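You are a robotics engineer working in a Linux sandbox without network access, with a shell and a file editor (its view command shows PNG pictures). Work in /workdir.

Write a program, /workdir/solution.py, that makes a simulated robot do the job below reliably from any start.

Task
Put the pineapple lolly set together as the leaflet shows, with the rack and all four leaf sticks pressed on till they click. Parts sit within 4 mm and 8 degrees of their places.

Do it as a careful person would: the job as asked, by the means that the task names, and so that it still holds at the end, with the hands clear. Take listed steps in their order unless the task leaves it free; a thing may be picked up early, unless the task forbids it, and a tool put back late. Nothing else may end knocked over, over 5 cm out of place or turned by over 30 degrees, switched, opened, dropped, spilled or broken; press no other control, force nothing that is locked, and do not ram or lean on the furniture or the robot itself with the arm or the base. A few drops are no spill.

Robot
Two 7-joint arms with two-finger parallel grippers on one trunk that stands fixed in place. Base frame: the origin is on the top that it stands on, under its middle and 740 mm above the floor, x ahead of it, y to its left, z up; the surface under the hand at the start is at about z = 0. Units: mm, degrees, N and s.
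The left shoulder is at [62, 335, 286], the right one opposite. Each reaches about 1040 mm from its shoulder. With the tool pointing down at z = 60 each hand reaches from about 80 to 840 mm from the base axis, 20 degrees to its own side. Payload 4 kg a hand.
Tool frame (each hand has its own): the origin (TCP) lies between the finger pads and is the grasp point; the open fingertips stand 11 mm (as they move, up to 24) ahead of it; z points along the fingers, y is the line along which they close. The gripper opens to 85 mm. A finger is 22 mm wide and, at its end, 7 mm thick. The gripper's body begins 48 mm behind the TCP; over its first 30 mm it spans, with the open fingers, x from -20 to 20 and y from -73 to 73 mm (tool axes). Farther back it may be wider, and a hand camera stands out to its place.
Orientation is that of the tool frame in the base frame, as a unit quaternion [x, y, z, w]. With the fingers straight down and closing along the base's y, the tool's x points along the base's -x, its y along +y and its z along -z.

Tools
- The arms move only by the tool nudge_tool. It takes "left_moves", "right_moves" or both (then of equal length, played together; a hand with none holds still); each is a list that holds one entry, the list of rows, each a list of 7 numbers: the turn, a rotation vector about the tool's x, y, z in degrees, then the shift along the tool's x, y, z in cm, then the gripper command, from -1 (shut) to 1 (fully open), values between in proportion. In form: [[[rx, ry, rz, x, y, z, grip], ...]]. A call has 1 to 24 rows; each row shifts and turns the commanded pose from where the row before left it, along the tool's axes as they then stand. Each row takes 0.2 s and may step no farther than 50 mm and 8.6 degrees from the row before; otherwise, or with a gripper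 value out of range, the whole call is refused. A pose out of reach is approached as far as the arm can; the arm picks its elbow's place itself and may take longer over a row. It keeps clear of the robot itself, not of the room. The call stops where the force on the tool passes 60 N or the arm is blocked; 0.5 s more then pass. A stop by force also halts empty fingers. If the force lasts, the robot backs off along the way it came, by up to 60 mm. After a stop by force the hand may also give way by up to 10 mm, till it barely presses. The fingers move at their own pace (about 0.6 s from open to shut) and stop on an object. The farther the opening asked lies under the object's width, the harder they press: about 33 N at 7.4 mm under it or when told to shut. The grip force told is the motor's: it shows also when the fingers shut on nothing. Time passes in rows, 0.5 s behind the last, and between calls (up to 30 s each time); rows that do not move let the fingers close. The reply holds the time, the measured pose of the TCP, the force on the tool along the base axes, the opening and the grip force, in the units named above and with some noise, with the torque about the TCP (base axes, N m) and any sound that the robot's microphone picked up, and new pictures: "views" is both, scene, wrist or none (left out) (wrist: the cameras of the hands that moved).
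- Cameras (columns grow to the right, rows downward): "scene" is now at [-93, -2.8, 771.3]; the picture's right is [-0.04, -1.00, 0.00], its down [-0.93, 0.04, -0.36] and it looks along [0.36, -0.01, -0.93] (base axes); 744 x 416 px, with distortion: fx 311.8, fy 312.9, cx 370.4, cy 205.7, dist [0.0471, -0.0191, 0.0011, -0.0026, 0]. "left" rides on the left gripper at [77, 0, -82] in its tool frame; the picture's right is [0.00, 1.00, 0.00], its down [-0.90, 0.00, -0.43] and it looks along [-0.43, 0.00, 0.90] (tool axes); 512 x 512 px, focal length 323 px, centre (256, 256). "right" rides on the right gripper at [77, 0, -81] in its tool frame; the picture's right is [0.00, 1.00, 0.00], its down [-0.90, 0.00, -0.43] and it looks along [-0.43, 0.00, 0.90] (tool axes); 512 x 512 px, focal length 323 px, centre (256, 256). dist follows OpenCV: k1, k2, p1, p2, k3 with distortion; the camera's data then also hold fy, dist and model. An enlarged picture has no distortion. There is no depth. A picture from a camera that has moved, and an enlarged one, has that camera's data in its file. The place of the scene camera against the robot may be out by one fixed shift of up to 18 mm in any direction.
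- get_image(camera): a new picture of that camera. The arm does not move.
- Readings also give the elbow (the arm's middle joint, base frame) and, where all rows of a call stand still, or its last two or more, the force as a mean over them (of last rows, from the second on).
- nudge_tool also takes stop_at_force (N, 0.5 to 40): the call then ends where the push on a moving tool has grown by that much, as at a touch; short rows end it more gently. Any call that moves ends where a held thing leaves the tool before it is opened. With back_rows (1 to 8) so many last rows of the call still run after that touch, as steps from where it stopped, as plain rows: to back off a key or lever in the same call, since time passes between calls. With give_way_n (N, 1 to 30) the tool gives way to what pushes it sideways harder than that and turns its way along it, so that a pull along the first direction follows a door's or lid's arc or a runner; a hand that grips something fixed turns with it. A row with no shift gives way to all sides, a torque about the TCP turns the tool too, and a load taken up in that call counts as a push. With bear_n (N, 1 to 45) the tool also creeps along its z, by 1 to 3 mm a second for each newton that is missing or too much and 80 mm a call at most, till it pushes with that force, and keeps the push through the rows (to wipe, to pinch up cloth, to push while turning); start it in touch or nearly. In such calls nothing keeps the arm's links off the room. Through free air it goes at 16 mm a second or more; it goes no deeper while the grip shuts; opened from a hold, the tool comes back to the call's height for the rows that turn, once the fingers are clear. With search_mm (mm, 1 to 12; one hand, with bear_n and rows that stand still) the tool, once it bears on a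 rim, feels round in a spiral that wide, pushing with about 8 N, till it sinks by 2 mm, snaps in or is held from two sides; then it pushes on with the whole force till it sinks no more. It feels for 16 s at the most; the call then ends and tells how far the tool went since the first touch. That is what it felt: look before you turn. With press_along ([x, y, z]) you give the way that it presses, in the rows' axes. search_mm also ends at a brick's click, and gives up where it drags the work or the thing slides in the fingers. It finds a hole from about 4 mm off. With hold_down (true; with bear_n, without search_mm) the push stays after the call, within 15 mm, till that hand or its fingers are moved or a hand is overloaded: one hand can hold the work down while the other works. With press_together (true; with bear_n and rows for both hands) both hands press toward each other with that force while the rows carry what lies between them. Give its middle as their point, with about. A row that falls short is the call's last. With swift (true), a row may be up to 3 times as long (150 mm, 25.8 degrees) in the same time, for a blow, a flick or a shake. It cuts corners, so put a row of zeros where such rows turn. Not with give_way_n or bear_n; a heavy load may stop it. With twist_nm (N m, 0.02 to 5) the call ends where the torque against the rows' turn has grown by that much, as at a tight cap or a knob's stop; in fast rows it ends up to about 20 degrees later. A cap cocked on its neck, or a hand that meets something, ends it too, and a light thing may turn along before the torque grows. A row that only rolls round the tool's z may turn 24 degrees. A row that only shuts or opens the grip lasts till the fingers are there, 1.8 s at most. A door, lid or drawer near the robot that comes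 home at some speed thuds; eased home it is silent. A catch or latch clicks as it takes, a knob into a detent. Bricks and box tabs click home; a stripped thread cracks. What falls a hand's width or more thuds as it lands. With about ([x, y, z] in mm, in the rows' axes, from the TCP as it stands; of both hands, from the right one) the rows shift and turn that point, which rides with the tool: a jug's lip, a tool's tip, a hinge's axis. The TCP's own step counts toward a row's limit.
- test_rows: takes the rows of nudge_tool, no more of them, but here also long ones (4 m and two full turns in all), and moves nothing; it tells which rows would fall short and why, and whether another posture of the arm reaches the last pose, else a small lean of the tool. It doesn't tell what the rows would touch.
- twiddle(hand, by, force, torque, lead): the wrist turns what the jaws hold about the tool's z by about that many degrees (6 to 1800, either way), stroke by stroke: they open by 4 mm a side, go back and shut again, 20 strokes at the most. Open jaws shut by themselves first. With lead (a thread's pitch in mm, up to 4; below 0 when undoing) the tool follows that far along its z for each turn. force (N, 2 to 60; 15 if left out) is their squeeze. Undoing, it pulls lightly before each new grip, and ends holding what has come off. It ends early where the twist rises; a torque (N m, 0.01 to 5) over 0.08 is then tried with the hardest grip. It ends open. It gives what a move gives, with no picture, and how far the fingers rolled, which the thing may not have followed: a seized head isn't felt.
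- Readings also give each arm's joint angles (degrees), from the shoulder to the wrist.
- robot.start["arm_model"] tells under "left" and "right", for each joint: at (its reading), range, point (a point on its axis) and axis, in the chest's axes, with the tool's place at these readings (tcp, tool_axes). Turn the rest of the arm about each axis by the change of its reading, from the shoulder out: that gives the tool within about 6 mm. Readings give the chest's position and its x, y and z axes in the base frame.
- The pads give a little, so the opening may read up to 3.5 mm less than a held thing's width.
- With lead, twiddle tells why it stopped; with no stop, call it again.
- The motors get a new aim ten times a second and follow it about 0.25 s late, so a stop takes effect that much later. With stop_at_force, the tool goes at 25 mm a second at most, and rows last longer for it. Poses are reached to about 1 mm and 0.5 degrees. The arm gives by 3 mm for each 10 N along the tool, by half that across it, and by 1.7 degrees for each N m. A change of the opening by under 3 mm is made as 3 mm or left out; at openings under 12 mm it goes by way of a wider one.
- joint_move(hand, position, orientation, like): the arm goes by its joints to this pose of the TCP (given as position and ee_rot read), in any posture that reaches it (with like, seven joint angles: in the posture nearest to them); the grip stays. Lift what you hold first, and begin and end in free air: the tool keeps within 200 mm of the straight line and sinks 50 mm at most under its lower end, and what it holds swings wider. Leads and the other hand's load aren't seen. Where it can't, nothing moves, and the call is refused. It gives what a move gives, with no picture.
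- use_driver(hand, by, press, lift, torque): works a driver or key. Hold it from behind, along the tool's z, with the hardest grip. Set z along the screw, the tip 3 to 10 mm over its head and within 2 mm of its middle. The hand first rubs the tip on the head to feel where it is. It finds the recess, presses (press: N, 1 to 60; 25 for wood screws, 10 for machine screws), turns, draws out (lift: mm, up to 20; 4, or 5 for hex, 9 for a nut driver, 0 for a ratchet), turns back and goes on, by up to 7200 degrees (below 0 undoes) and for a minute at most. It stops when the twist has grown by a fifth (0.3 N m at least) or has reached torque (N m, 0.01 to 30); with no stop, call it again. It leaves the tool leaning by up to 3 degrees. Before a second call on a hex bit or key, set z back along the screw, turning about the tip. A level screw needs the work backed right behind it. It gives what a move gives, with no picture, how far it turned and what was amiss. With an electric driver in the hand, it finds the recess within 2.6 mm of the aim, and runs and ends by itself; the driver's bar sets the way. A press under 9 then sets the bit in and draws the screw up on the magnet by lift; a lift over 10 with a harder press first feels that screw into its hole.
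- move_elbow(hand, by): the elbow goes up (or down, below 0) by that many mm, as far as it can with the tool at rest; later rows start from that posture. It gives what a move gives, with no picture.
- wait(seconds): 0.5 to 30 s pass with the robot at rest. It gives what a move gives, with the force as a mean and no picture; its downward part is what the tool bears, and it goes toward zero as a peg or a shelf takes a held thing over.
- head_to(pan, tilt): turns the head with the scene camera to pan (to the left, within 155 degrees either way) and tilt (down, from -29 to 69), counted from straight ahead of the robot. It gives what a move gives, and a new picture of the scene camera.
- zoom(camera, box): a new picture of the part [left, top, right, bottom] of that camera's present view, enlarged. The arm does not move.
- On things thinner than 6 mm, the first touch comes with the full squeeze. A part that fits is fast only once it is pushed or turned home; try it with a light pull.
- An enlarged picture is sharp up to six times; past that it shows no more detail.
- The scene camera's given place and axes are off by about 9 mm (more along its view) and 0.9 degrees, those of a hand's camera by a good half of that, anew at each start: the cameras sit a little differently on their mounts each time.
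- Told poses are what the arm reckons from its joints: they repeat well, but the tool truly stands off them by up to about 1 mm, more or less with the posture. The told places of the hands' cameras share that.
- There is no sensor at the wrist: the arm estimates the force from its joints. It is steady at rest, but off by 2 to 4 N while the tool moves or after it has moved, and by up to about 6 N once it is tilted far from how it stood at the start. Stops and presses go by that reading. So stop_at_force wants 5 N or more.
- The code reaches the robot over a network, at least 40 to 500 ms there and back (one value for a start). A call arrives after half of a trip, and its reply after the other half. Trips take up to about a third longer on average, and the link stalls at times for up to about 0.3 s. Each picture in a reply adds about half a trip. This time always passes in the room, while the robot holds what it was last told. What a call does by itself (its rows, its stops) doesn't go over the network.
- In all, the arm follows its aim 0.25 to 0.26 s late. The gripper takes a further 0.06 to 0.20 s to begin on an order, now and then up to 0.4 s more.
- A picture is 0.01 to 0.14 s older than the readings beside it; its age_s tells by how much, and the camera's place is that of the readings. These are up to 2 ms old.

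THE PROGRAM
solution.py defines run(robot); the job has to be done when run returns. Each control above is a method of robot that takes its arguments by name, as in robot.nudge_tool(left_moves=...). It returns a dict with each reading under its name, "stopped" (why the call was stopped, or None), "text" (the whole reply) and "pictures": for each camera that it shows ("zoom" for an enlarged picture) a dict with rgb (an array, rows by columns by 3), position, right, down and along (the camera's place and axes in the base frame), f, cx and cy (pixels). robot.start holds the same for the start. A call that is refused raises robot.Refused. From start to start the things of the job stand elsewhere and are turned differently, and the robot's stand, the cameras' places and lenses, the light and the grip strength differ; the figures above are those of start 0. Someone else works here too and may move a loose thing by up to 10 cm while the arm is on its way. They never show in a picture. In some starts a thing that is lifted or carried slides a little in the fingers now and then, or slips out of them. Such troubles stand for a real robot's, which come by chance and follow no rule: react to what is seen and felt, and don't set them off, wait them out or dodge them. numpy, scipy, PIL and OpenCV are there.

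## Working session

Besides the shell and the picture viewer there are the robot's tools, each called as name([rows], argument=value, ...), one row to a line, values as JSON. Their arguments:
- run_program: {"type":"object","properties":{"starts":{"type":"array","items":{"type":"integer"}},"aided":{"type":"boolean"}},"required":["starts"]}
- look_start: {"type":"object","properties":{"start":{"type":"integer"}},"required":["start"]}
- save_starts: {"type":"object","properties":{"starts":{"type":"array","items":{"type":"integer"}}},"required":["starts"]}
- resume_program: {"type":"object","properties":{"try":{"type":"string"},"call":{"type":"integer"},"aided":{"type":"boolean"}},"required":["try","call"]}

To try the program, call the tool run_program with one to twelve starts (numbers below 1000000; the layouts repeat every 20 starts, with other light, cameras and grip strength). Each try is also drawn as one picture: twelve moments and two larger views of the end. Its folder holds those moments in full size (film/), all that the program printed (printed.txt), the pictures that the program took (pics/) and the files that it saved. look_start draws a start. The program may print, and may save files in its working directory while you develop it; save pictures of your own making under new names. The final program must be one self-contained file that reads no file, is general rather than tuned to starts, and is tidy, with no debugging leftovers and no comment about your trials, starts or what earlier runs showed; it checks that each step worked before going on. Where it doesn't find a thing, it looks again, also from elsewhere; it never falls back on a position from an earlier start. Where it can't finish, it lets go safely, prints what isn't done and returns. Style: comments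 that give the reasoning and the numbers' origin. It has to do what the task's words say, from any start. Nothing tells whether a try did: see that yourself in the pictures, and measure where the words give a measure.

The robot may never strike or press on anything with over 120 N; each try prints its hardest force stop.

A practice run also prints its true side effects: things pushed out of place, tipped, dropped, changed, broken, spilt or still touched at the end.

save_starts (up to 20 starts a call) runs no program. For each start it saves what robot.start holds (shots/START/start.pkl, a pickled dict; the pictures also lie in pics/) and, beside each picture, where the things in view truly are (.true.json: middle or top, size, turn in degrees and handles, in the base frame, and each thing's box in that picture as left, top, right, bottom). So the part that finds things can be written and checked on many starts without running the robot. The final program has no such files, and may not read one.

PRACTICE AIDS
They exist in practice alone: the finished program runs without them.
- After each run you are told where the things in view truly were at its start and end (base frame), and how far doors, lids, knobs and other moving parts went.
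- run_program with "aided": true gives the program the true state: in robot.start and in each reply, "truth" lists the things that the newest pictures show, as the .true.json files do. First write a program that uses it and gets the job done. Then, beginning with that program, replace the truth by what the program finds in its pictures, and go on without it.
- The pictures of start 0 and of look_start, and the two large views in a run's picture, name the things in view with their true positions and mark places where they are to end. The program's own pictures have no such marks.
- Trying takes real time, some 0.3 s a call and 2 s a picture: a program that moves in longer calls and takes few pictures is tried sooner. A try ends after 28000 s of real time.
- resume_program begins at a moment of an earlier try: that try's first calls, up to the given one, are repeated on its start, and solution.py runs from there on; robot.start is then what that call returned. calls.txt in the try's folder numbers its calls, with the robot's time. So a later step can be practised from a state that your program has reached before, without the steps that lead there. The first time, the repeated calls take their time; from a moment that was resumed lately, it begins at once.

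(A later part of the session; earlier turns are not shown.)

```bash
mkdir -p /workdir/src; cd /workdir/src; cat > a_head.py <<'E'
"""Put the pineapple lolly set together: rack onto the stand, four moulds into the rack, a leaf stick onto each.

The head camera finds the parts roughly. A wrist camera then measures each part by fitting its known outline to the
edges in a picture: where it stands, how it sits in the fingers, and where its seat is. Held part and seat are
measured with the same camera, so that most of that camera's error cancels. Presses go by force and are confirmed by
the click. Units are mm, degrees and N; a pose is a 4 x 4 matrix in the base frame unless it says otherwise.
"""
import cv2
import numpy as np
from scipy.ndimage import gaussian_filter1d
from scipy.optimize import least_squares
from scipy.spatial.transform import Rotation

# The set, as measured in close wrist pictures. A part's origin lies on its axis: in the top face of the stand's foot,
# in the top face of the rack's disc, in the mould's rim, and level with the upper edge of the stick's cap.
STAND_RADIUS, FOOT_TOP, SHOULDER_TOP, PEG_TOP = 76.0, 8.5, 44.0, 70.0
PEG_HALF, PEG_TOP_HALF, PEG_CHAMFER = 5.0, 3.2, 2.0
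RACK_RADIUS, RACK_THICK, HUB_RADIUS, HUB_HEIGHT = 75.0, 5.0, 13.0, 19.0
HOLE_OFFSET, HOLE_RADIUS = 46.0, 22.0  # the four holes lie on the diagonals of the hub's square
RIM_RADIUS, BORE_RADIUS, MOULD_LENGTH = 21.0, 18.0, 72.0
MOULD_PROFILE = np.array([[0, 21.0], [-20, 20.7], [-35, 20.0], [-48, 18.6], [-58, 16.8], [-66, 14.8], [-72, 13.0]])
CAP_RADIUS, CAP_THICK, CAP_DOME = 23.0, 2.5, 2.5
CROWN_RADIUS, CROWN_HEIGHT, STEM_RADIUS, STEM_LENGTH = 15.0, 41.0, 4.0, 58.0
HOLDER_RADIUS, HOLDER_TOP, TRAY_FLOOR, TRAY_RIM = 11.0, 58.0, 4.0, 12.0

# Height of each origin while the part waits on its tray, and once it is in its place.
WAITING = {'stand': FOOT_TOP, 'rack': TRAY_FLOOR + RACK_THICK, 'mould': TRAY_FLOOR + MOULD_LENGTH, 'stick': 66.0}
SEATED = {'rack': SHOULDER_TOP + RACK_THICK, 'mould': FOOT_TOP + MOULD_LENGTH, 'stick': FOOT_TOP + MOULD_LENGTH + CAP_THICK}
# How far each part reaches above and below its origin, and what the jaws read when they have it (hub, rim, crown).
ABOVE = {'rack': HUB_HEIGHT, 'mould': 0.0, 'stick': CROWN_HEIGHT}
BELOW = {'rack': RACK_THICK, 'mould': MOULD_LENGTH, 'stick': STEM_LENGTH}
GRIP_WIDTH = {'rack': 26.0, 'mould': 41.0, 'stick': 24.5}

LEAFLET_HALF, LEAFLET_DEPTH, LEAFLET_TOP = 210.0, 190.0, 265.0  # it leans away from the robot, against the wall
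# The tallest thing, a seated crown, ends at 124. A shelf at about 740 hangs over the wrist, which rides 310 above
# the TCP and is 45 thick, so the hands travel between these two.
TALLEST, TRAVEL_HEIGHT, PARK_HEIGHT = 125.0, 200.0, 260.0
WRIST_TO_TCP = 310.0

X, Y, Z = np.eye(3)


class Trouble(Exception):
    """A step did not work; the job takes stock and tries it again."""


# ---------------------------------------------------------------- geometry

def turn(axis, degrees):
    return Rotation.from_rotvec(np.asarray(axis) * degrees, degrees=True).as_matrix()


def turn_of(matrix):
    return Rotation.from_matrix(matrix).as_rotvec(degrees=True)


def frame(origin=(0, 0, 0), axes=np.eye(3)):
    pose = np.eye(4)
    pose[:3, :3], pose[:3, 3] = axes, origin
    return pose


def upright(place, height, yaw=0.0):
    return frame([place[0], place[1], height], turn(Z, yaw))


def shifted(pose, by):
    return frame(pose[:3, 3] + by, pose[:3, :3])


def stepped(pose, step):
    """The pose after a shift and a turn (six numbers) along its own axes."""
    return pose @ frame(step[:3], turn(np.asarray(step[3:]), 1.0))


def carry(pose, points):
    return np.asarray(points) @ pose[:3, :3].T + pose[:3, 3]


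def inverse(pose):
    return np.linalg.inv(pose)


def unit(vectors):
    return vectors / np.maximum(np.linalg.norm(vectors, axis=-1, keepdims=True), 1e-9)


def wrapped(degrees, period=360.0):
    return (degrees + period / 2) % period - period / 2


def bearing(vector):
    return np.degrees(np.arctan2(vector[1], vector[0]))


def yaw_of(pose):
    """Taken from the y axis, which stays level when the tool leans."""
    return wrapped(bearing(pose[:2, 1]) - 90)


def tilt_of(pose):
    return np.degrees(np.arccos(np.clip(pose[2, 2], -1, 1)))


def apart(a, b):
    """Distance and angle between two poses."""
    return np.linalg.norm(a[:3, 3] - b[:3, 3]), np.linalg.norm(turn_of(a[:3, :3].T @ b[:3, :3]))


def spokes(count):
    angles = np.linspace(0, 2 * np.pi, count, endpoint=False)
    return np.column_stack([np.cos(angles), np.sin(angles), np.zeros(count)])


def pointing_down(yaw=0.0, lean=0.0):
    """Tool axes with the camera on the side opposite `yaw`; a lean moves the wrist toward `yaw`."""
    return turn(Z, yaw) @ turn(Y, lean) @ np.diag([-1.0, 1.0, -1.0])


HOLES = HOLE_OFFSET * spokes(8)[1::2]
E
cat > b_vision.py <<'E'


# ---------------------------------------------------------------- seeing

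class Picture:
    """A picture without distortion. `mount` (six numbers) corrects the camera's told pose."""

    def __init__(self, data, mount=np.zeros(6)):
        axes = Rotation.from_matrix(np.column_stack([data['right'], data['down'], data['along']])).as_matrix()
        self.told = frame(data['position'], axes)
        self.pose = stepped(self.told, mount)
        self.f = data['f']
        self.centre = np.array([data['cx'], data['cy']]) - 0.5  # array indices count from the first pixel's middle
        rgb = data['rgb'].astype(np.float32)
        red, green, blue = cv2.split(rgb)
        self.size = np.array(red.shape[::-1])
        # How much of each part's own colour a pixel has. As a share of its brightness that is about 0.6 on the parts,
        # in sun or shade, and under 0.25 (yellow, in warm light) or 0.1 on the table and the trays.
        self.level = {'stand': rgb.mean(2), 'rack': np.minimum(green, blue) - red,
                      'mould': np.minimum(red, green) - blue, 'stick': green - np.maximum(red, blue)}
        self.mask = {kind: (self.level[kind] > share * (rgb.max(2) + 8)).astype(np.float32)
                     for kind, share in (('rack', 0.3), ('mould', 0.4), ('stick', 0.24))}

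    @property
    def eye(self):
        return self.pose[:3, 3]

    def project(self, points, camera=None):
        local = carry(inverse(self.pose if camera is None else camera), points)
        return self.centre + self.f * local[..., :2] / np.maximum(local[..., 2:], 1.0)

    def pixel_size(self, points):
        return np.maximum((points - self.eye) @ self.pose[:3, 2], 1.0) / self.f

    def shows(self, pixels, margin=0):
        return ((pixels >= margin) & (pixels <= self.size - 1 - margin)).all(-1)

    def at_height(self, pixel, height):
        ray = self.pose[:3, :3] @ np.append((np.asarray(pixel) - self.centre) / self.f, 1.0)
        return self.eye + ray * (height - self.eye[2]) / ray[2]

    def plan_view(self, image, low, high, height, step):
        """The image laid onto a level plane: rows run along x and columns along y, from `low` to `high`."""
        xs, ys = np.meshgrid(np.arange(low[0], high[0], step), np.arange(low[1], high[1], step), indexing='ij')
        return sample(image, self.project(np.dstack([xs, ys, np.full_like(xs, height)])))


def sample(image, pixels):
    """Values at a two-dimensional array of pixels; NaN outside the picture."""
    return cv2.remap(image, pixels.astype(np.float32), None, cv2.INTER_LINEAR, borderValue=np.nan)


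def ring(radius, height, count, centre=(0, 0, 0), hole=False):
    """Points on a circle, their tangents, and the normals of the wall below them."""
    out = spokes(count)
    return radius * out + centre + height * Z, np.cross(Z, out), -out if hole else out


def disc_outline(eye, radius, thick, count, **where):
    """The silhouette of a disc or of a hole in one: the edges with just one of their two faces toward the eye."""
    pieces = []
    for height, face in ((0.0, Z), (-thick, -Z)):
        points, tangents, wall = ring(radius, height, count, **where)
        edge = ((eye - points) @ face > 0) != (((eye - points) * wall).sum(1) > 0)
        pieces.append((points[edge], tangents[edge], (wall + face)[edge]))
    return pieces


def flank_outline(eye, heights, radii):
    """The silhouette of a turned body's side: where its surface normal is square to the line of sight."""
    slopes = np.gradient(radii, heights)
    cosine = (radii + slopes * (eye[2] - heights)) / max(np.hypot(*eye[:2]), 1e-6)
    seen, pieces = abs(cosine) < 1, []
    for side in (-1, 1):
        angles = np.arctan2(eye[1], eye[0]) + side * np.arccos(cosine[seen])
        normals = np.column_stack([np.cos(angles), np.sin(angles), -slopes[seen]])
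        points = np.column_stack([normals[:, :2] * radii[seen, None], heights[seen]])
        pieces.append((points, unit(np.cross(normals, eye - points)), normals))
    return pieces


def outline(kind, eye, whole):
    """Points, tangents and outward directions of the edges seen from `eye`, all in the part's frame.

    `whole` adds the part's lower end, which a holder or the rack hides when it stands in one.
    """
    if kind == 'stand':
        pieces = [ring(STAND_RADIUS, 0.0, 160)]
    elif kind == 'rack':
        pieces = disc_outline(eye, RACK_RADIUS, RACK_THICK, 160)
        for hole in HOLES:
            pieces += disc_outline(eye, HOLE_RADIUS, RACK_THICK, 48, centre=hole, hole=True)
    elif kind == 'mould':
        pieces = disc_outline(eye, RIM_RADIUS, 0.0, 90)[:1]
        if eye[2] > 15:
            pieces.append(ring(BORE_RADIUS, 0.0, 90, hole=True))
        if whole:
            heights = np.linspace(-4, -70, 23)
            pieces += flank_outline(eye, heights, np.interp(-heights, -MOULD_PROFILE[:, 0], MOULD_PROFILE[:, 1]))
            points, tangents, wall = ring(MOULD_PROFILE[-1, 1], -MOULD_LENGTH, 36)
            edge = (eye[2] < -MOULD_LENGTH) != (((eye - points) * (wall - 0.3 * Z)).sum(1) > 0)
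            pieces.append((points[edge], tangents[edge], (wall - Z)[edge]))
    else:
        pieces = disc_outline(eye, CAP_RADIUS, CAP_THICK, 120)
        if whole:
            heights = np.linspace(-12, 3 - STEM_LENGTH, 20)
            for points, tangents, normals in flank_outline(eye, heights, np.full(20, STEM_RADIUS)):
                share = np.clip(-points[:, 2] / np.maximum(eye[2] - points[:, 2], 1e-6), 0, 1)[:, None]
                past_cap = np.linalg.norm((points + share * (eye - points))[:, :2], axis=1) > CAP_RADIUS + 1
                pieces.append((points[past_cap], tangents[past_cap], normals[past_cap]))
    return [np.vstack(column) for column in zip(*pieces)]


def find_edges(picture, kind, pose, reach, whole):
    """For each outline point, the nearest steep fall of the part's colour within `reach` mm across the outline.

    Returns the points that have one (part's frame), those pixels, the directions across, and the count in view.
    """
    local, tangents, outward = outline(kind, carry(inverse(pose), picture.eye), whole)
    in_view = picture.shows(picture.project(carry(pose, local)), 3)
    local, tangents, outward = local[in_view], tangents[in_view], outward[in_view]
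    if len(local) < 10:
        return local[:0], np.zeros((0, 2)), np.zeros((0, 2)), len(local)
    points = carry(pose, local)
    pixels = picture.project(points)
    across = unit(picture.project(carry(pose, local + 0.1 * tangents)) - pixels)[:, ::-1] * [1, -1]
    across *= np.sign(((picture.project(carry(pose, local + 0.1 * outward)) - pixels) * across).sum(1))[:, None]
    span = max(reach / np.median(picture.pixel_size(points)), 2.0)
    offsets = np.arange(-span - 3, span + 3.1, 0.5)
    profile = sample(picture.level[kind], pixels[:, None] + offsets[None, :, None] * across[:, None])
    fall = np.nan_to_num(-2 * gaussian_filter1d(profile, 1.8, axis=1, order=1, mode='nearest'))
    peaks = np.zeros_like(fall)
    peaks[:, 1:-1] = fall[:, 1:-1] * (fall[:, 1:-1] >= fall[:, 2:]) * (fall[:, 1:-1] > fall[:, :-2])
    peaks *= np.clip(1 - 0.6 * (offsets / span) ** 2, 0, 1) * (abs(offsets) <= span)
    rows, best = np.arange(len(local)), peaks.argmax(1).clip(1, len(offsets) - 2)
    before, peak, after = fall[rows, best - 1], fall[rows, best], fall[rows, best + 1]
    found = offsets[best] + 0.25 * (before - after) / np.minimum(before - 2 * peak + after, -1e-6)
    good = (peaks[rows, best] > 0) & (peak > 2.5)  # grey levels a pixel; grain alone stays under that
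    if kind != 'stand':
        good &= sample(picture.mask[kind], (pixels + (found - 2)[:, None] * across)[None])[0] > 0.5
    return local[good], (pixels + found[:, None] * across)[good], across[good], len(local)


def misfit(picture, pose, edges, camera=None):
    """How far the outline lies from the edges found, in pixels."""
    local, pixels, across = edges[:3]
    return ((picture.project(carry(pose, local), camera) - pixels) * across).sum(1)


def fit(pictures, kind, guess, slack, reaches=(5, 3, 1.5, 1), whole=False):
    """The pose near `guess` whose outline matches the pictures, and the share of the outline that they bear out.

    `slack` tells how far the guess may be out, along and about the part's own axes. Edges far from the outline get no
    weight, so fingers and other parts may hide some of it.
    """
    step, support = np.zeros(6), 0.0
    for reach in reaches:
        pose = stepped(guess, step)
        edges = [find_edges(picture, kind, pose, reach, whole) for picture in pictures]
        if sum(len(each[0]) for each in edges) < 15:
            return pose, 0.0
        scale = np.concatenate([p.pixel_size(carry(pose, e[0])) for p, e in zip(pictures, edges)])

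        def errors(trial):
            return scale * np.concatenate([misfit(p, stepped(guess, trial), e) for p, e in zip(pictures, edges)])

        error = errors(step)
        slopes = np.column_stack([(errors(step + 0.01 * axis) - error) / 0.01 for axis in np.eye(6)])
        stiffness = np.diag((0.5 / np.asarray(slack, float)) ** 2)
        change = np.zeros(6)
        for cut in reach * np.array([1.5, 1.0, 0.7, 0.6, 0.6]):
            weights = np.clip(1 - ((error + slopes @ change) / cut) ** 2, 0, 1) ** 2
            weighted = slopes.T * weights
            change = -np.linalg.solve(weighted @ slopes + stiffness, weighted @ error + stiffness @ step)
        step = step + change
        support = (abs(errors(step)) < np.maximum(0.4, 0.7 * scale)).sum() / sum(each[3] for each in edges)
    return stepped(guess, step), support


STANDING = (10, 10, 2, 0.01, 0.01, 0.01)  # the slack of a round part that stands upright at a known height
RACK_FLAT = (10, 10, 2, 0.01, 0.01, 10)


def round_places(picture, kind, near, reach, height, step=1.5):
    """Places within `reach` of `near` where a part's circle shows at that height, the clearest first."""
    radius = {'stand': STAND_RADIUS, 'rack': RACK_RADIUS, 'mould': (RIM_RADIUS + BORE_RADIUS) / 2, 'stick': CAP_RADIUS}[kind]
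    border = int((radius + 8) / step) + 1
    low = np.asarray(near[:2]) - reach - border * step
    view = lambda image: picture.plan_view(image, low, 2 * np.asarray(near[:2]) - low, height, step)
    level, mask = view(picture.level[kind]), view(picture.mask.get(kind, picture.level[kind]))
    count = len(level) - 2 * border

    def around(image, offset):
        row, column = border + np.round(offset[:2] / step).astype(int)
        return image[row:row + count, column:column + count]

    votes = np.zeros((count, count), np.float32)
    for out in spokes(32):
        if kind == 'stand':  # white against the grey table
            votes += around(level, (radius - 4) * out) > 1.15 * around(level, (radius + 4) * out)
        elif kind == 'mould':  # a rim that is brighter than the bore, and mostly than what lies outside
            rim = np.where(around(mask, radius * out) > 0.5, around(level, radius * out), np.nan)
            votes += 0.6 * (rim > 1.15 * around(level, (radius - 4) * out))
            votes += 0.4 * (rim > 1.3 * around(level, (radius + 4) * out))
        else:
            votes += (around(mask, (radius - 3.5) * out) > 0.5) & (around(mask, (radius + 3.5) * out) < 0.5)
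    votes = cv2.GaussianBlur(votes / 32, (0, 0), 1.5 / step)
    peaks = np.argwhere((votes > 0.35) & (votes == cv2.dilate(votes, np.ones((15, 15)))))
    return [low + (border + peak) * step for peak in sorted(peaks, key=lambda peak: -votes[tuple(peak)])[:6]]


def rack_yaw(picture, place, height):
    """The turn, within a quarter, that puts the most of the rack's colour between its holes and the least in them."""
    band = np.vstack([radius * spokes(180)[None] for radius in (36, 46, 56)])
    seen = np.nanmean(np.nan_to_num(sample(picture.mask['rack'], picture.project(carry(upright(place, height), band))), nan=0.4), 0)
    return np.degrees(np.angle((seen * np.exp(4j * np.radians(np.arange(0, 360, 2)))).sum())) / 4


def find_standing(picture, kind, near, reach, height):
    """The poses of the upright parts of one kind within `reach` of a place, the nearest first."""
    found = []
    for place in round_places(picture, kind, near, reach, height):
        if kind == 'rack':
            pose, support = fit([picture], kind, upright(place, height, rack_yaw(picture, place, height)), RACK_FLAT)
        else:
            pose, support = fit([picture], kind, upright(place, height), STANDING)
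        note('standing', kind, pose, support)
        if support > 0.4 and abs(pose[2, 3] - height) < 7:
            found.append(pose)
    return sorted(found, key=lambda pose: np.linalg.norm(pose[:2, 3] - near[:2]))


def peg_edges(eye):
    """The visible edges of the square peg, as pairs of ends, in a frame on the table under it."""
    corners = np.array([[1, 1, 0], [-1, 1, 0], [-1, -1, 0], [1, -1, 0.0]])
    top = PEG_TOP_HALF * corners + PEG_TOP * Z
    neck, root = (PEG_HALF * corners + height * Z for height in (PEG_TOP - PEG_CHAMFER, SHOULDER_TOP))
    facing = [(eye - root[i]) @ (corners[i] + corners[i - 1]) > 0 for i in range(4)]
    edges = [pair for i in range(4) for pair in ((top[i], top[i - 1]), (neck[i], neck[i - 1]))]
    edges += [(root[i], root[i - 1]) for i in range(4) if facing[i]]
    edges += [(root[i], neck[i]) for i in range(4) if facing[i] or facing[(i + 1) % 4]]
    return np.array(edges)


def peg_yaw(picture, place):
    """The peg's turn, within a quarter, and how far it beats any other turn.

    The peg is white on white, so its edges are faint and of either sign: the slope across each is averaged along it,
    and capped so that one hard shadow cannot outvote the rest.
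    """
    size = picture.pixel_size(np.append(place[:2], PEG_TOP))
    smooth = cv2.GaussianBlur(np.log(picture.level['stand'] + 5), (0, 0), 0.2 / size)
    slope_x, slope_y = (cv2.Sobel(smooth, cv2.CV_32F, *order) / (8 * size) for order in ((1, 0), (0, 1)))
    shifts = np.dstack(np.meshgrid(*[np.arange(-1.5, 1.6, 0.15) / size] * 2)).reshape(-1, 1, 2)
    yaws, scores = np.arange(0, 90, 1.0), []
    for yaw in yaws:
        pose = upright(place, 0.0, yaw)
        ends = picture.project(carry(pose, peg_edges(carry(inverse(pose), picture.eye))))
        run = ends[:, 1] - ends[:, 0]
        along = ends[:, :1] + np.linspace(0.08, 0.92, 12)[None, :, None] * run[:, None]
        dx, dy = (np.nan_to_num(sample(slope, along.reshape(1, -1, 2) + shifts)).reshape(len(shifts), -1, 12)
                  for slope in (slope_x, slope_y))
        across = dx * unit(run)[:, 1:] - dy * unit(run)[:, :1]
        strength = np.tanh(abs(np.median(across, axis=2)) / 0.08)
        scores.append((strength @ np.minimum(np.linalg.norm(run, axis=1) * size, 10)).max())
    scores = gaussian_filter1d(np.array(scores), 1.0, mode='wrap')
    off = wrapped(yaws - yaws[scores.argmax()], 90)
    weights = np.clip(scores - 0.9 * scores.max(), 0, None) * (abs(off) < 8)
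    return yaws[scores.argmax()] + weights @ off / weights.sum(), scores.max() / scores[abs(off) > 15].max()


def fit_mount(views, rack):
    """The wrist camera's mounting error that makes several views of the resting rack agree, and what is left over."""

    def errors(unknown):
        pose = stepped(rack, unknown[6:])
        return np.concatenate([misfit(picture, pose, edges, stepped(picture.told, unknown[:6]))
                               for picture, edges in views])

    # The mount is out by some 5 mm (more along the view) and half a degree; the rack lies level at a known height.
    slack = np.array([5, 5, 8, 0.5, 0.5, 0.5, 50, 50, 0.5, 0.1, 0.1, 10])
    result = least_squares(lambda unknown: np.append(errors(unknown) / 5, unknown / slack / 5), np.zeros(12),
                           loss='soft_l1', f_scale=0.2)
    return result.x[:6], stepped(rack, result.x[6:]), np.percentile(abs(errors(result.x)), 80)


def find_leaflet(picture):
    """The leaflet's frame: the middle of its foot, which is the one long edge between dark table and bright paper."""
    low, step, best = np.array([300.0, -500.0]), 3.0, (0.0, None)
    view = np.nan_to_num(picture.plan_view(picture.level['stand'], low, (640, 560), 0.0, step))
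    rise = np.clip(np.log(np.roll(view, -2, 0) + 5) - np.log(np.roll(view, 2, 0) + 5), -0.25, 0.25)[:-2]
    for yaw in range(-8, 9):
        line = np.zeros((31, int(2 * LEAFLET_HALF / step) + 1), np.float32)
        columns = np.arange(line.shape[1])
        line[np.round(15 - (columns - columns.mean()) * np.tan(np.radians(yaw))).astype(int), columns] = 1
        score = cv2.filter2D(rise, -1, line, borderType=cv2.BORDER_CONSTANT)[2:]
        peak = np.unravel_index(score.argmax(), score.shape)
        if score[peak] > best[0]:
            best = score[peak], upright(low + (np.array(peak) + [2, 0]) * step, 0.0, yaw)
    return best[1]


def colour_patches(picture, kind, leaflet, hidden=()):
    """Pixels of each patch of a part's colour on the table, without the leaflet's drawings and the `hidden` shapes."""
    sheet = [[x, y * (LEAFLET_HALF + 15), z] for x, z in ((2, 3), (LEAFLET_DEPTH, LEAFLET_TOP)) for y in (-1, 1)]
    mask = cv2.morphologyEx(picture.mask[kind].astype(np.uint8), cv2.MORPH_CLOSE, np.ones((3, 3)))
    for shape in [carry(leaflet, sheet), *hidden]:
        cv2.fillConvexPoly(mask, cv2.convexHull(picture.project(shape).clip(-9999, 9999).astype(np.int32)), 0)
    mask = cv2.morphologyEx(mask, cv2.MORPH_OPEN, np.ones((3, 3)))
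    count, labels, stats, middles = cv2.connectedComponentsWithStats(mask)
    patches = []
    for label in range(1, count):
        place = picture.at_height(middles[label], 30.0)
        area = stats[label, cv2.CC_STAT_AREA] * picture.pixel_size(place) ** 2
        # The smallest view of a part, a stick from the side, has about 1300 mm2. The table ends 650 to either side.
        if area > 400 and -50 < place[0] < 680 and abs(place[1]) < 680:
            patches.append(np.argwhere(labels == label)[:, ::-1].astype(float))
    return patches
E
cat > ../t_vis.py <<'E'
import sys,pickle,time,json,glob
def note(*a): pass
exec(open('/workdir/src/a_head.py').read()+open('/workdir/src/b_vision.py').read())
np.set_printoptions(precision=2,suppress=True,linewidth=200)
def show(p): return f"{p[:3,3]} yaw {yaw_of(p):.1f} tilt {tilt_of(p):.1f}"
if __name__=='__main__':
    c=np.load('tmp/cal9.npy'); mount=np.r_[c[3:6],-c[:3]]
    L=pickle.load(open('runs/003_start9/log.pkl','rb'))
    for i in (0,2,4):
        t=time.time(); P=Picture(L[i]['pic'],mount); s=find_standing(P,'stand',np.array([280,0]),60,FOOT_TOP)[0]; print(show(s),time.time()-t)
        t=time.time(); print(peg_yaw(Picture(L[i+1]['pic'],mount),s[:2,3]),time.time()-t)
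    P=Picture(L[6]['pic'],mount); print([show(p) for p in find_standing(P,'rack',np.array([300,200]),60,9)])
    L=pickle.load(open('runs/007_start9/log.pkl','rb'))
    for i,l in enumerate(L[:13]):
        P=Picture(l['pic'],mount); T=frame(*l['pose'])
        if i in (0,4,10): print(i,'rack',[show(p) for p in find_standing(P,'rack',np.array([274,7]),30,49)])
        if i in (1,7): print(i,[show(p) for p in find_standing(P,'mould',T[:2,3],120,76)])
        if i in (2,3,4,5,8,9,10,11):
            g=frame(T[:3,3]-[0,0,1],turn(Z,yaw_of(T))); p,s=fit([P],'mould',g,(8,2,8,3,15,.01),whole=True); print(i,show(p),round(s,2),(inverse(T)@p)[:3,3],[(t['centre'],t['tilt']) for t in l['truth'] if t['name']=='lolly mould' and np.hypot(*(t['centre'][:2]-T[:2,3]))<9])
E
cd ..; python3 t_vis.py
```

```text
[274.3    6.19   8.77] yaw -0.0 tilt 0.0 0.05507516860961914
(np.float64(-0.6554728093552513), np.float64(1.310728178278851)) 0.3310272693634033
[273.85   6.41   9.22] yaw -0.0 tilt 0.0 0.04204559326171875
(np.float64(85.39397935713207), np.float64(1.7886898425734965)) 0.3338897228240967
[274.01   6.35   8.97] yaw -0.0 tilt 0.0 0.04176640510559082
(np.float64(85.56411478779701), np.float64(1.9451806249730166)) 0.3276050090789795
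['[308.18 216.71   9.37] yaw 12.7 tilt 0.0']
0 rack ['[274.06   7.06  49.47] yaw -4.4 tilt 0.0']
1 ['[178.33 266.83  75.64] yaw 0.0 tilt 0.0', '[174.71 176.44  75.9 ] yaw 0.0 tilt 0.0']
2 [177.69 266.91  77.09] yaw 9.8 tilt 2.3 0.86 [-0.23  0.39  1.56] [([177.0, 267.0, 40.0], 0)]
3 [176.52 267.27 167.9 ] yaw 9.8 tilt 2.3 0.87 [0.04 0.61 1.79] [([176.0, 267.0, 131.0], 0)]
4 rack ['[274.28   6.91  49.42] yaw -4.4 tilt 0.0']
4 [309.58  38.52 169.86] yaw 41.2 tilt 2.7 0.58 [-0.12  0.63  1.53] [([309.0, 39.0, 133.0], 0)]
5 [308.79  37.4   80.62] yaw 40.7 tilt 2.2 0.62 [-1.22  0.22  2.83] [([308.0, 38.0, 45.0], 0)]
7 ['[174.58 176.6   75.44] yaw 0.0 tilt 0.0']
8 [174.28 176.49  77.14] yaw -10.3 tilt 2.3 0.81 [-0.34  0.28  0.9 ] [([174.0, 176.0, 40.0], 0)]
9 [174.04 176.75 168.69] yaw -10.2 tilt 2.4 0.83 [-0.86  0.02  1.05] [([174.0, 177.0, 132.0], 0)]
10 rack ['[273.84   6.72  49.79] yaw -4.5 tilt 0.0']
10 [243.42  42.26 169.49] yaw -48.8 tilt 2.1 0.67 [-0.37 -0.08  0.5 ] [([244.0, 42.0, 132.0], 0)]
11 [243.15  42.58  82.58] yaw -49.1 tilt 1.5 0.65 [ 0.   -0.22  1.02] [([243.0, 42.0, 45.0], 0)]
```

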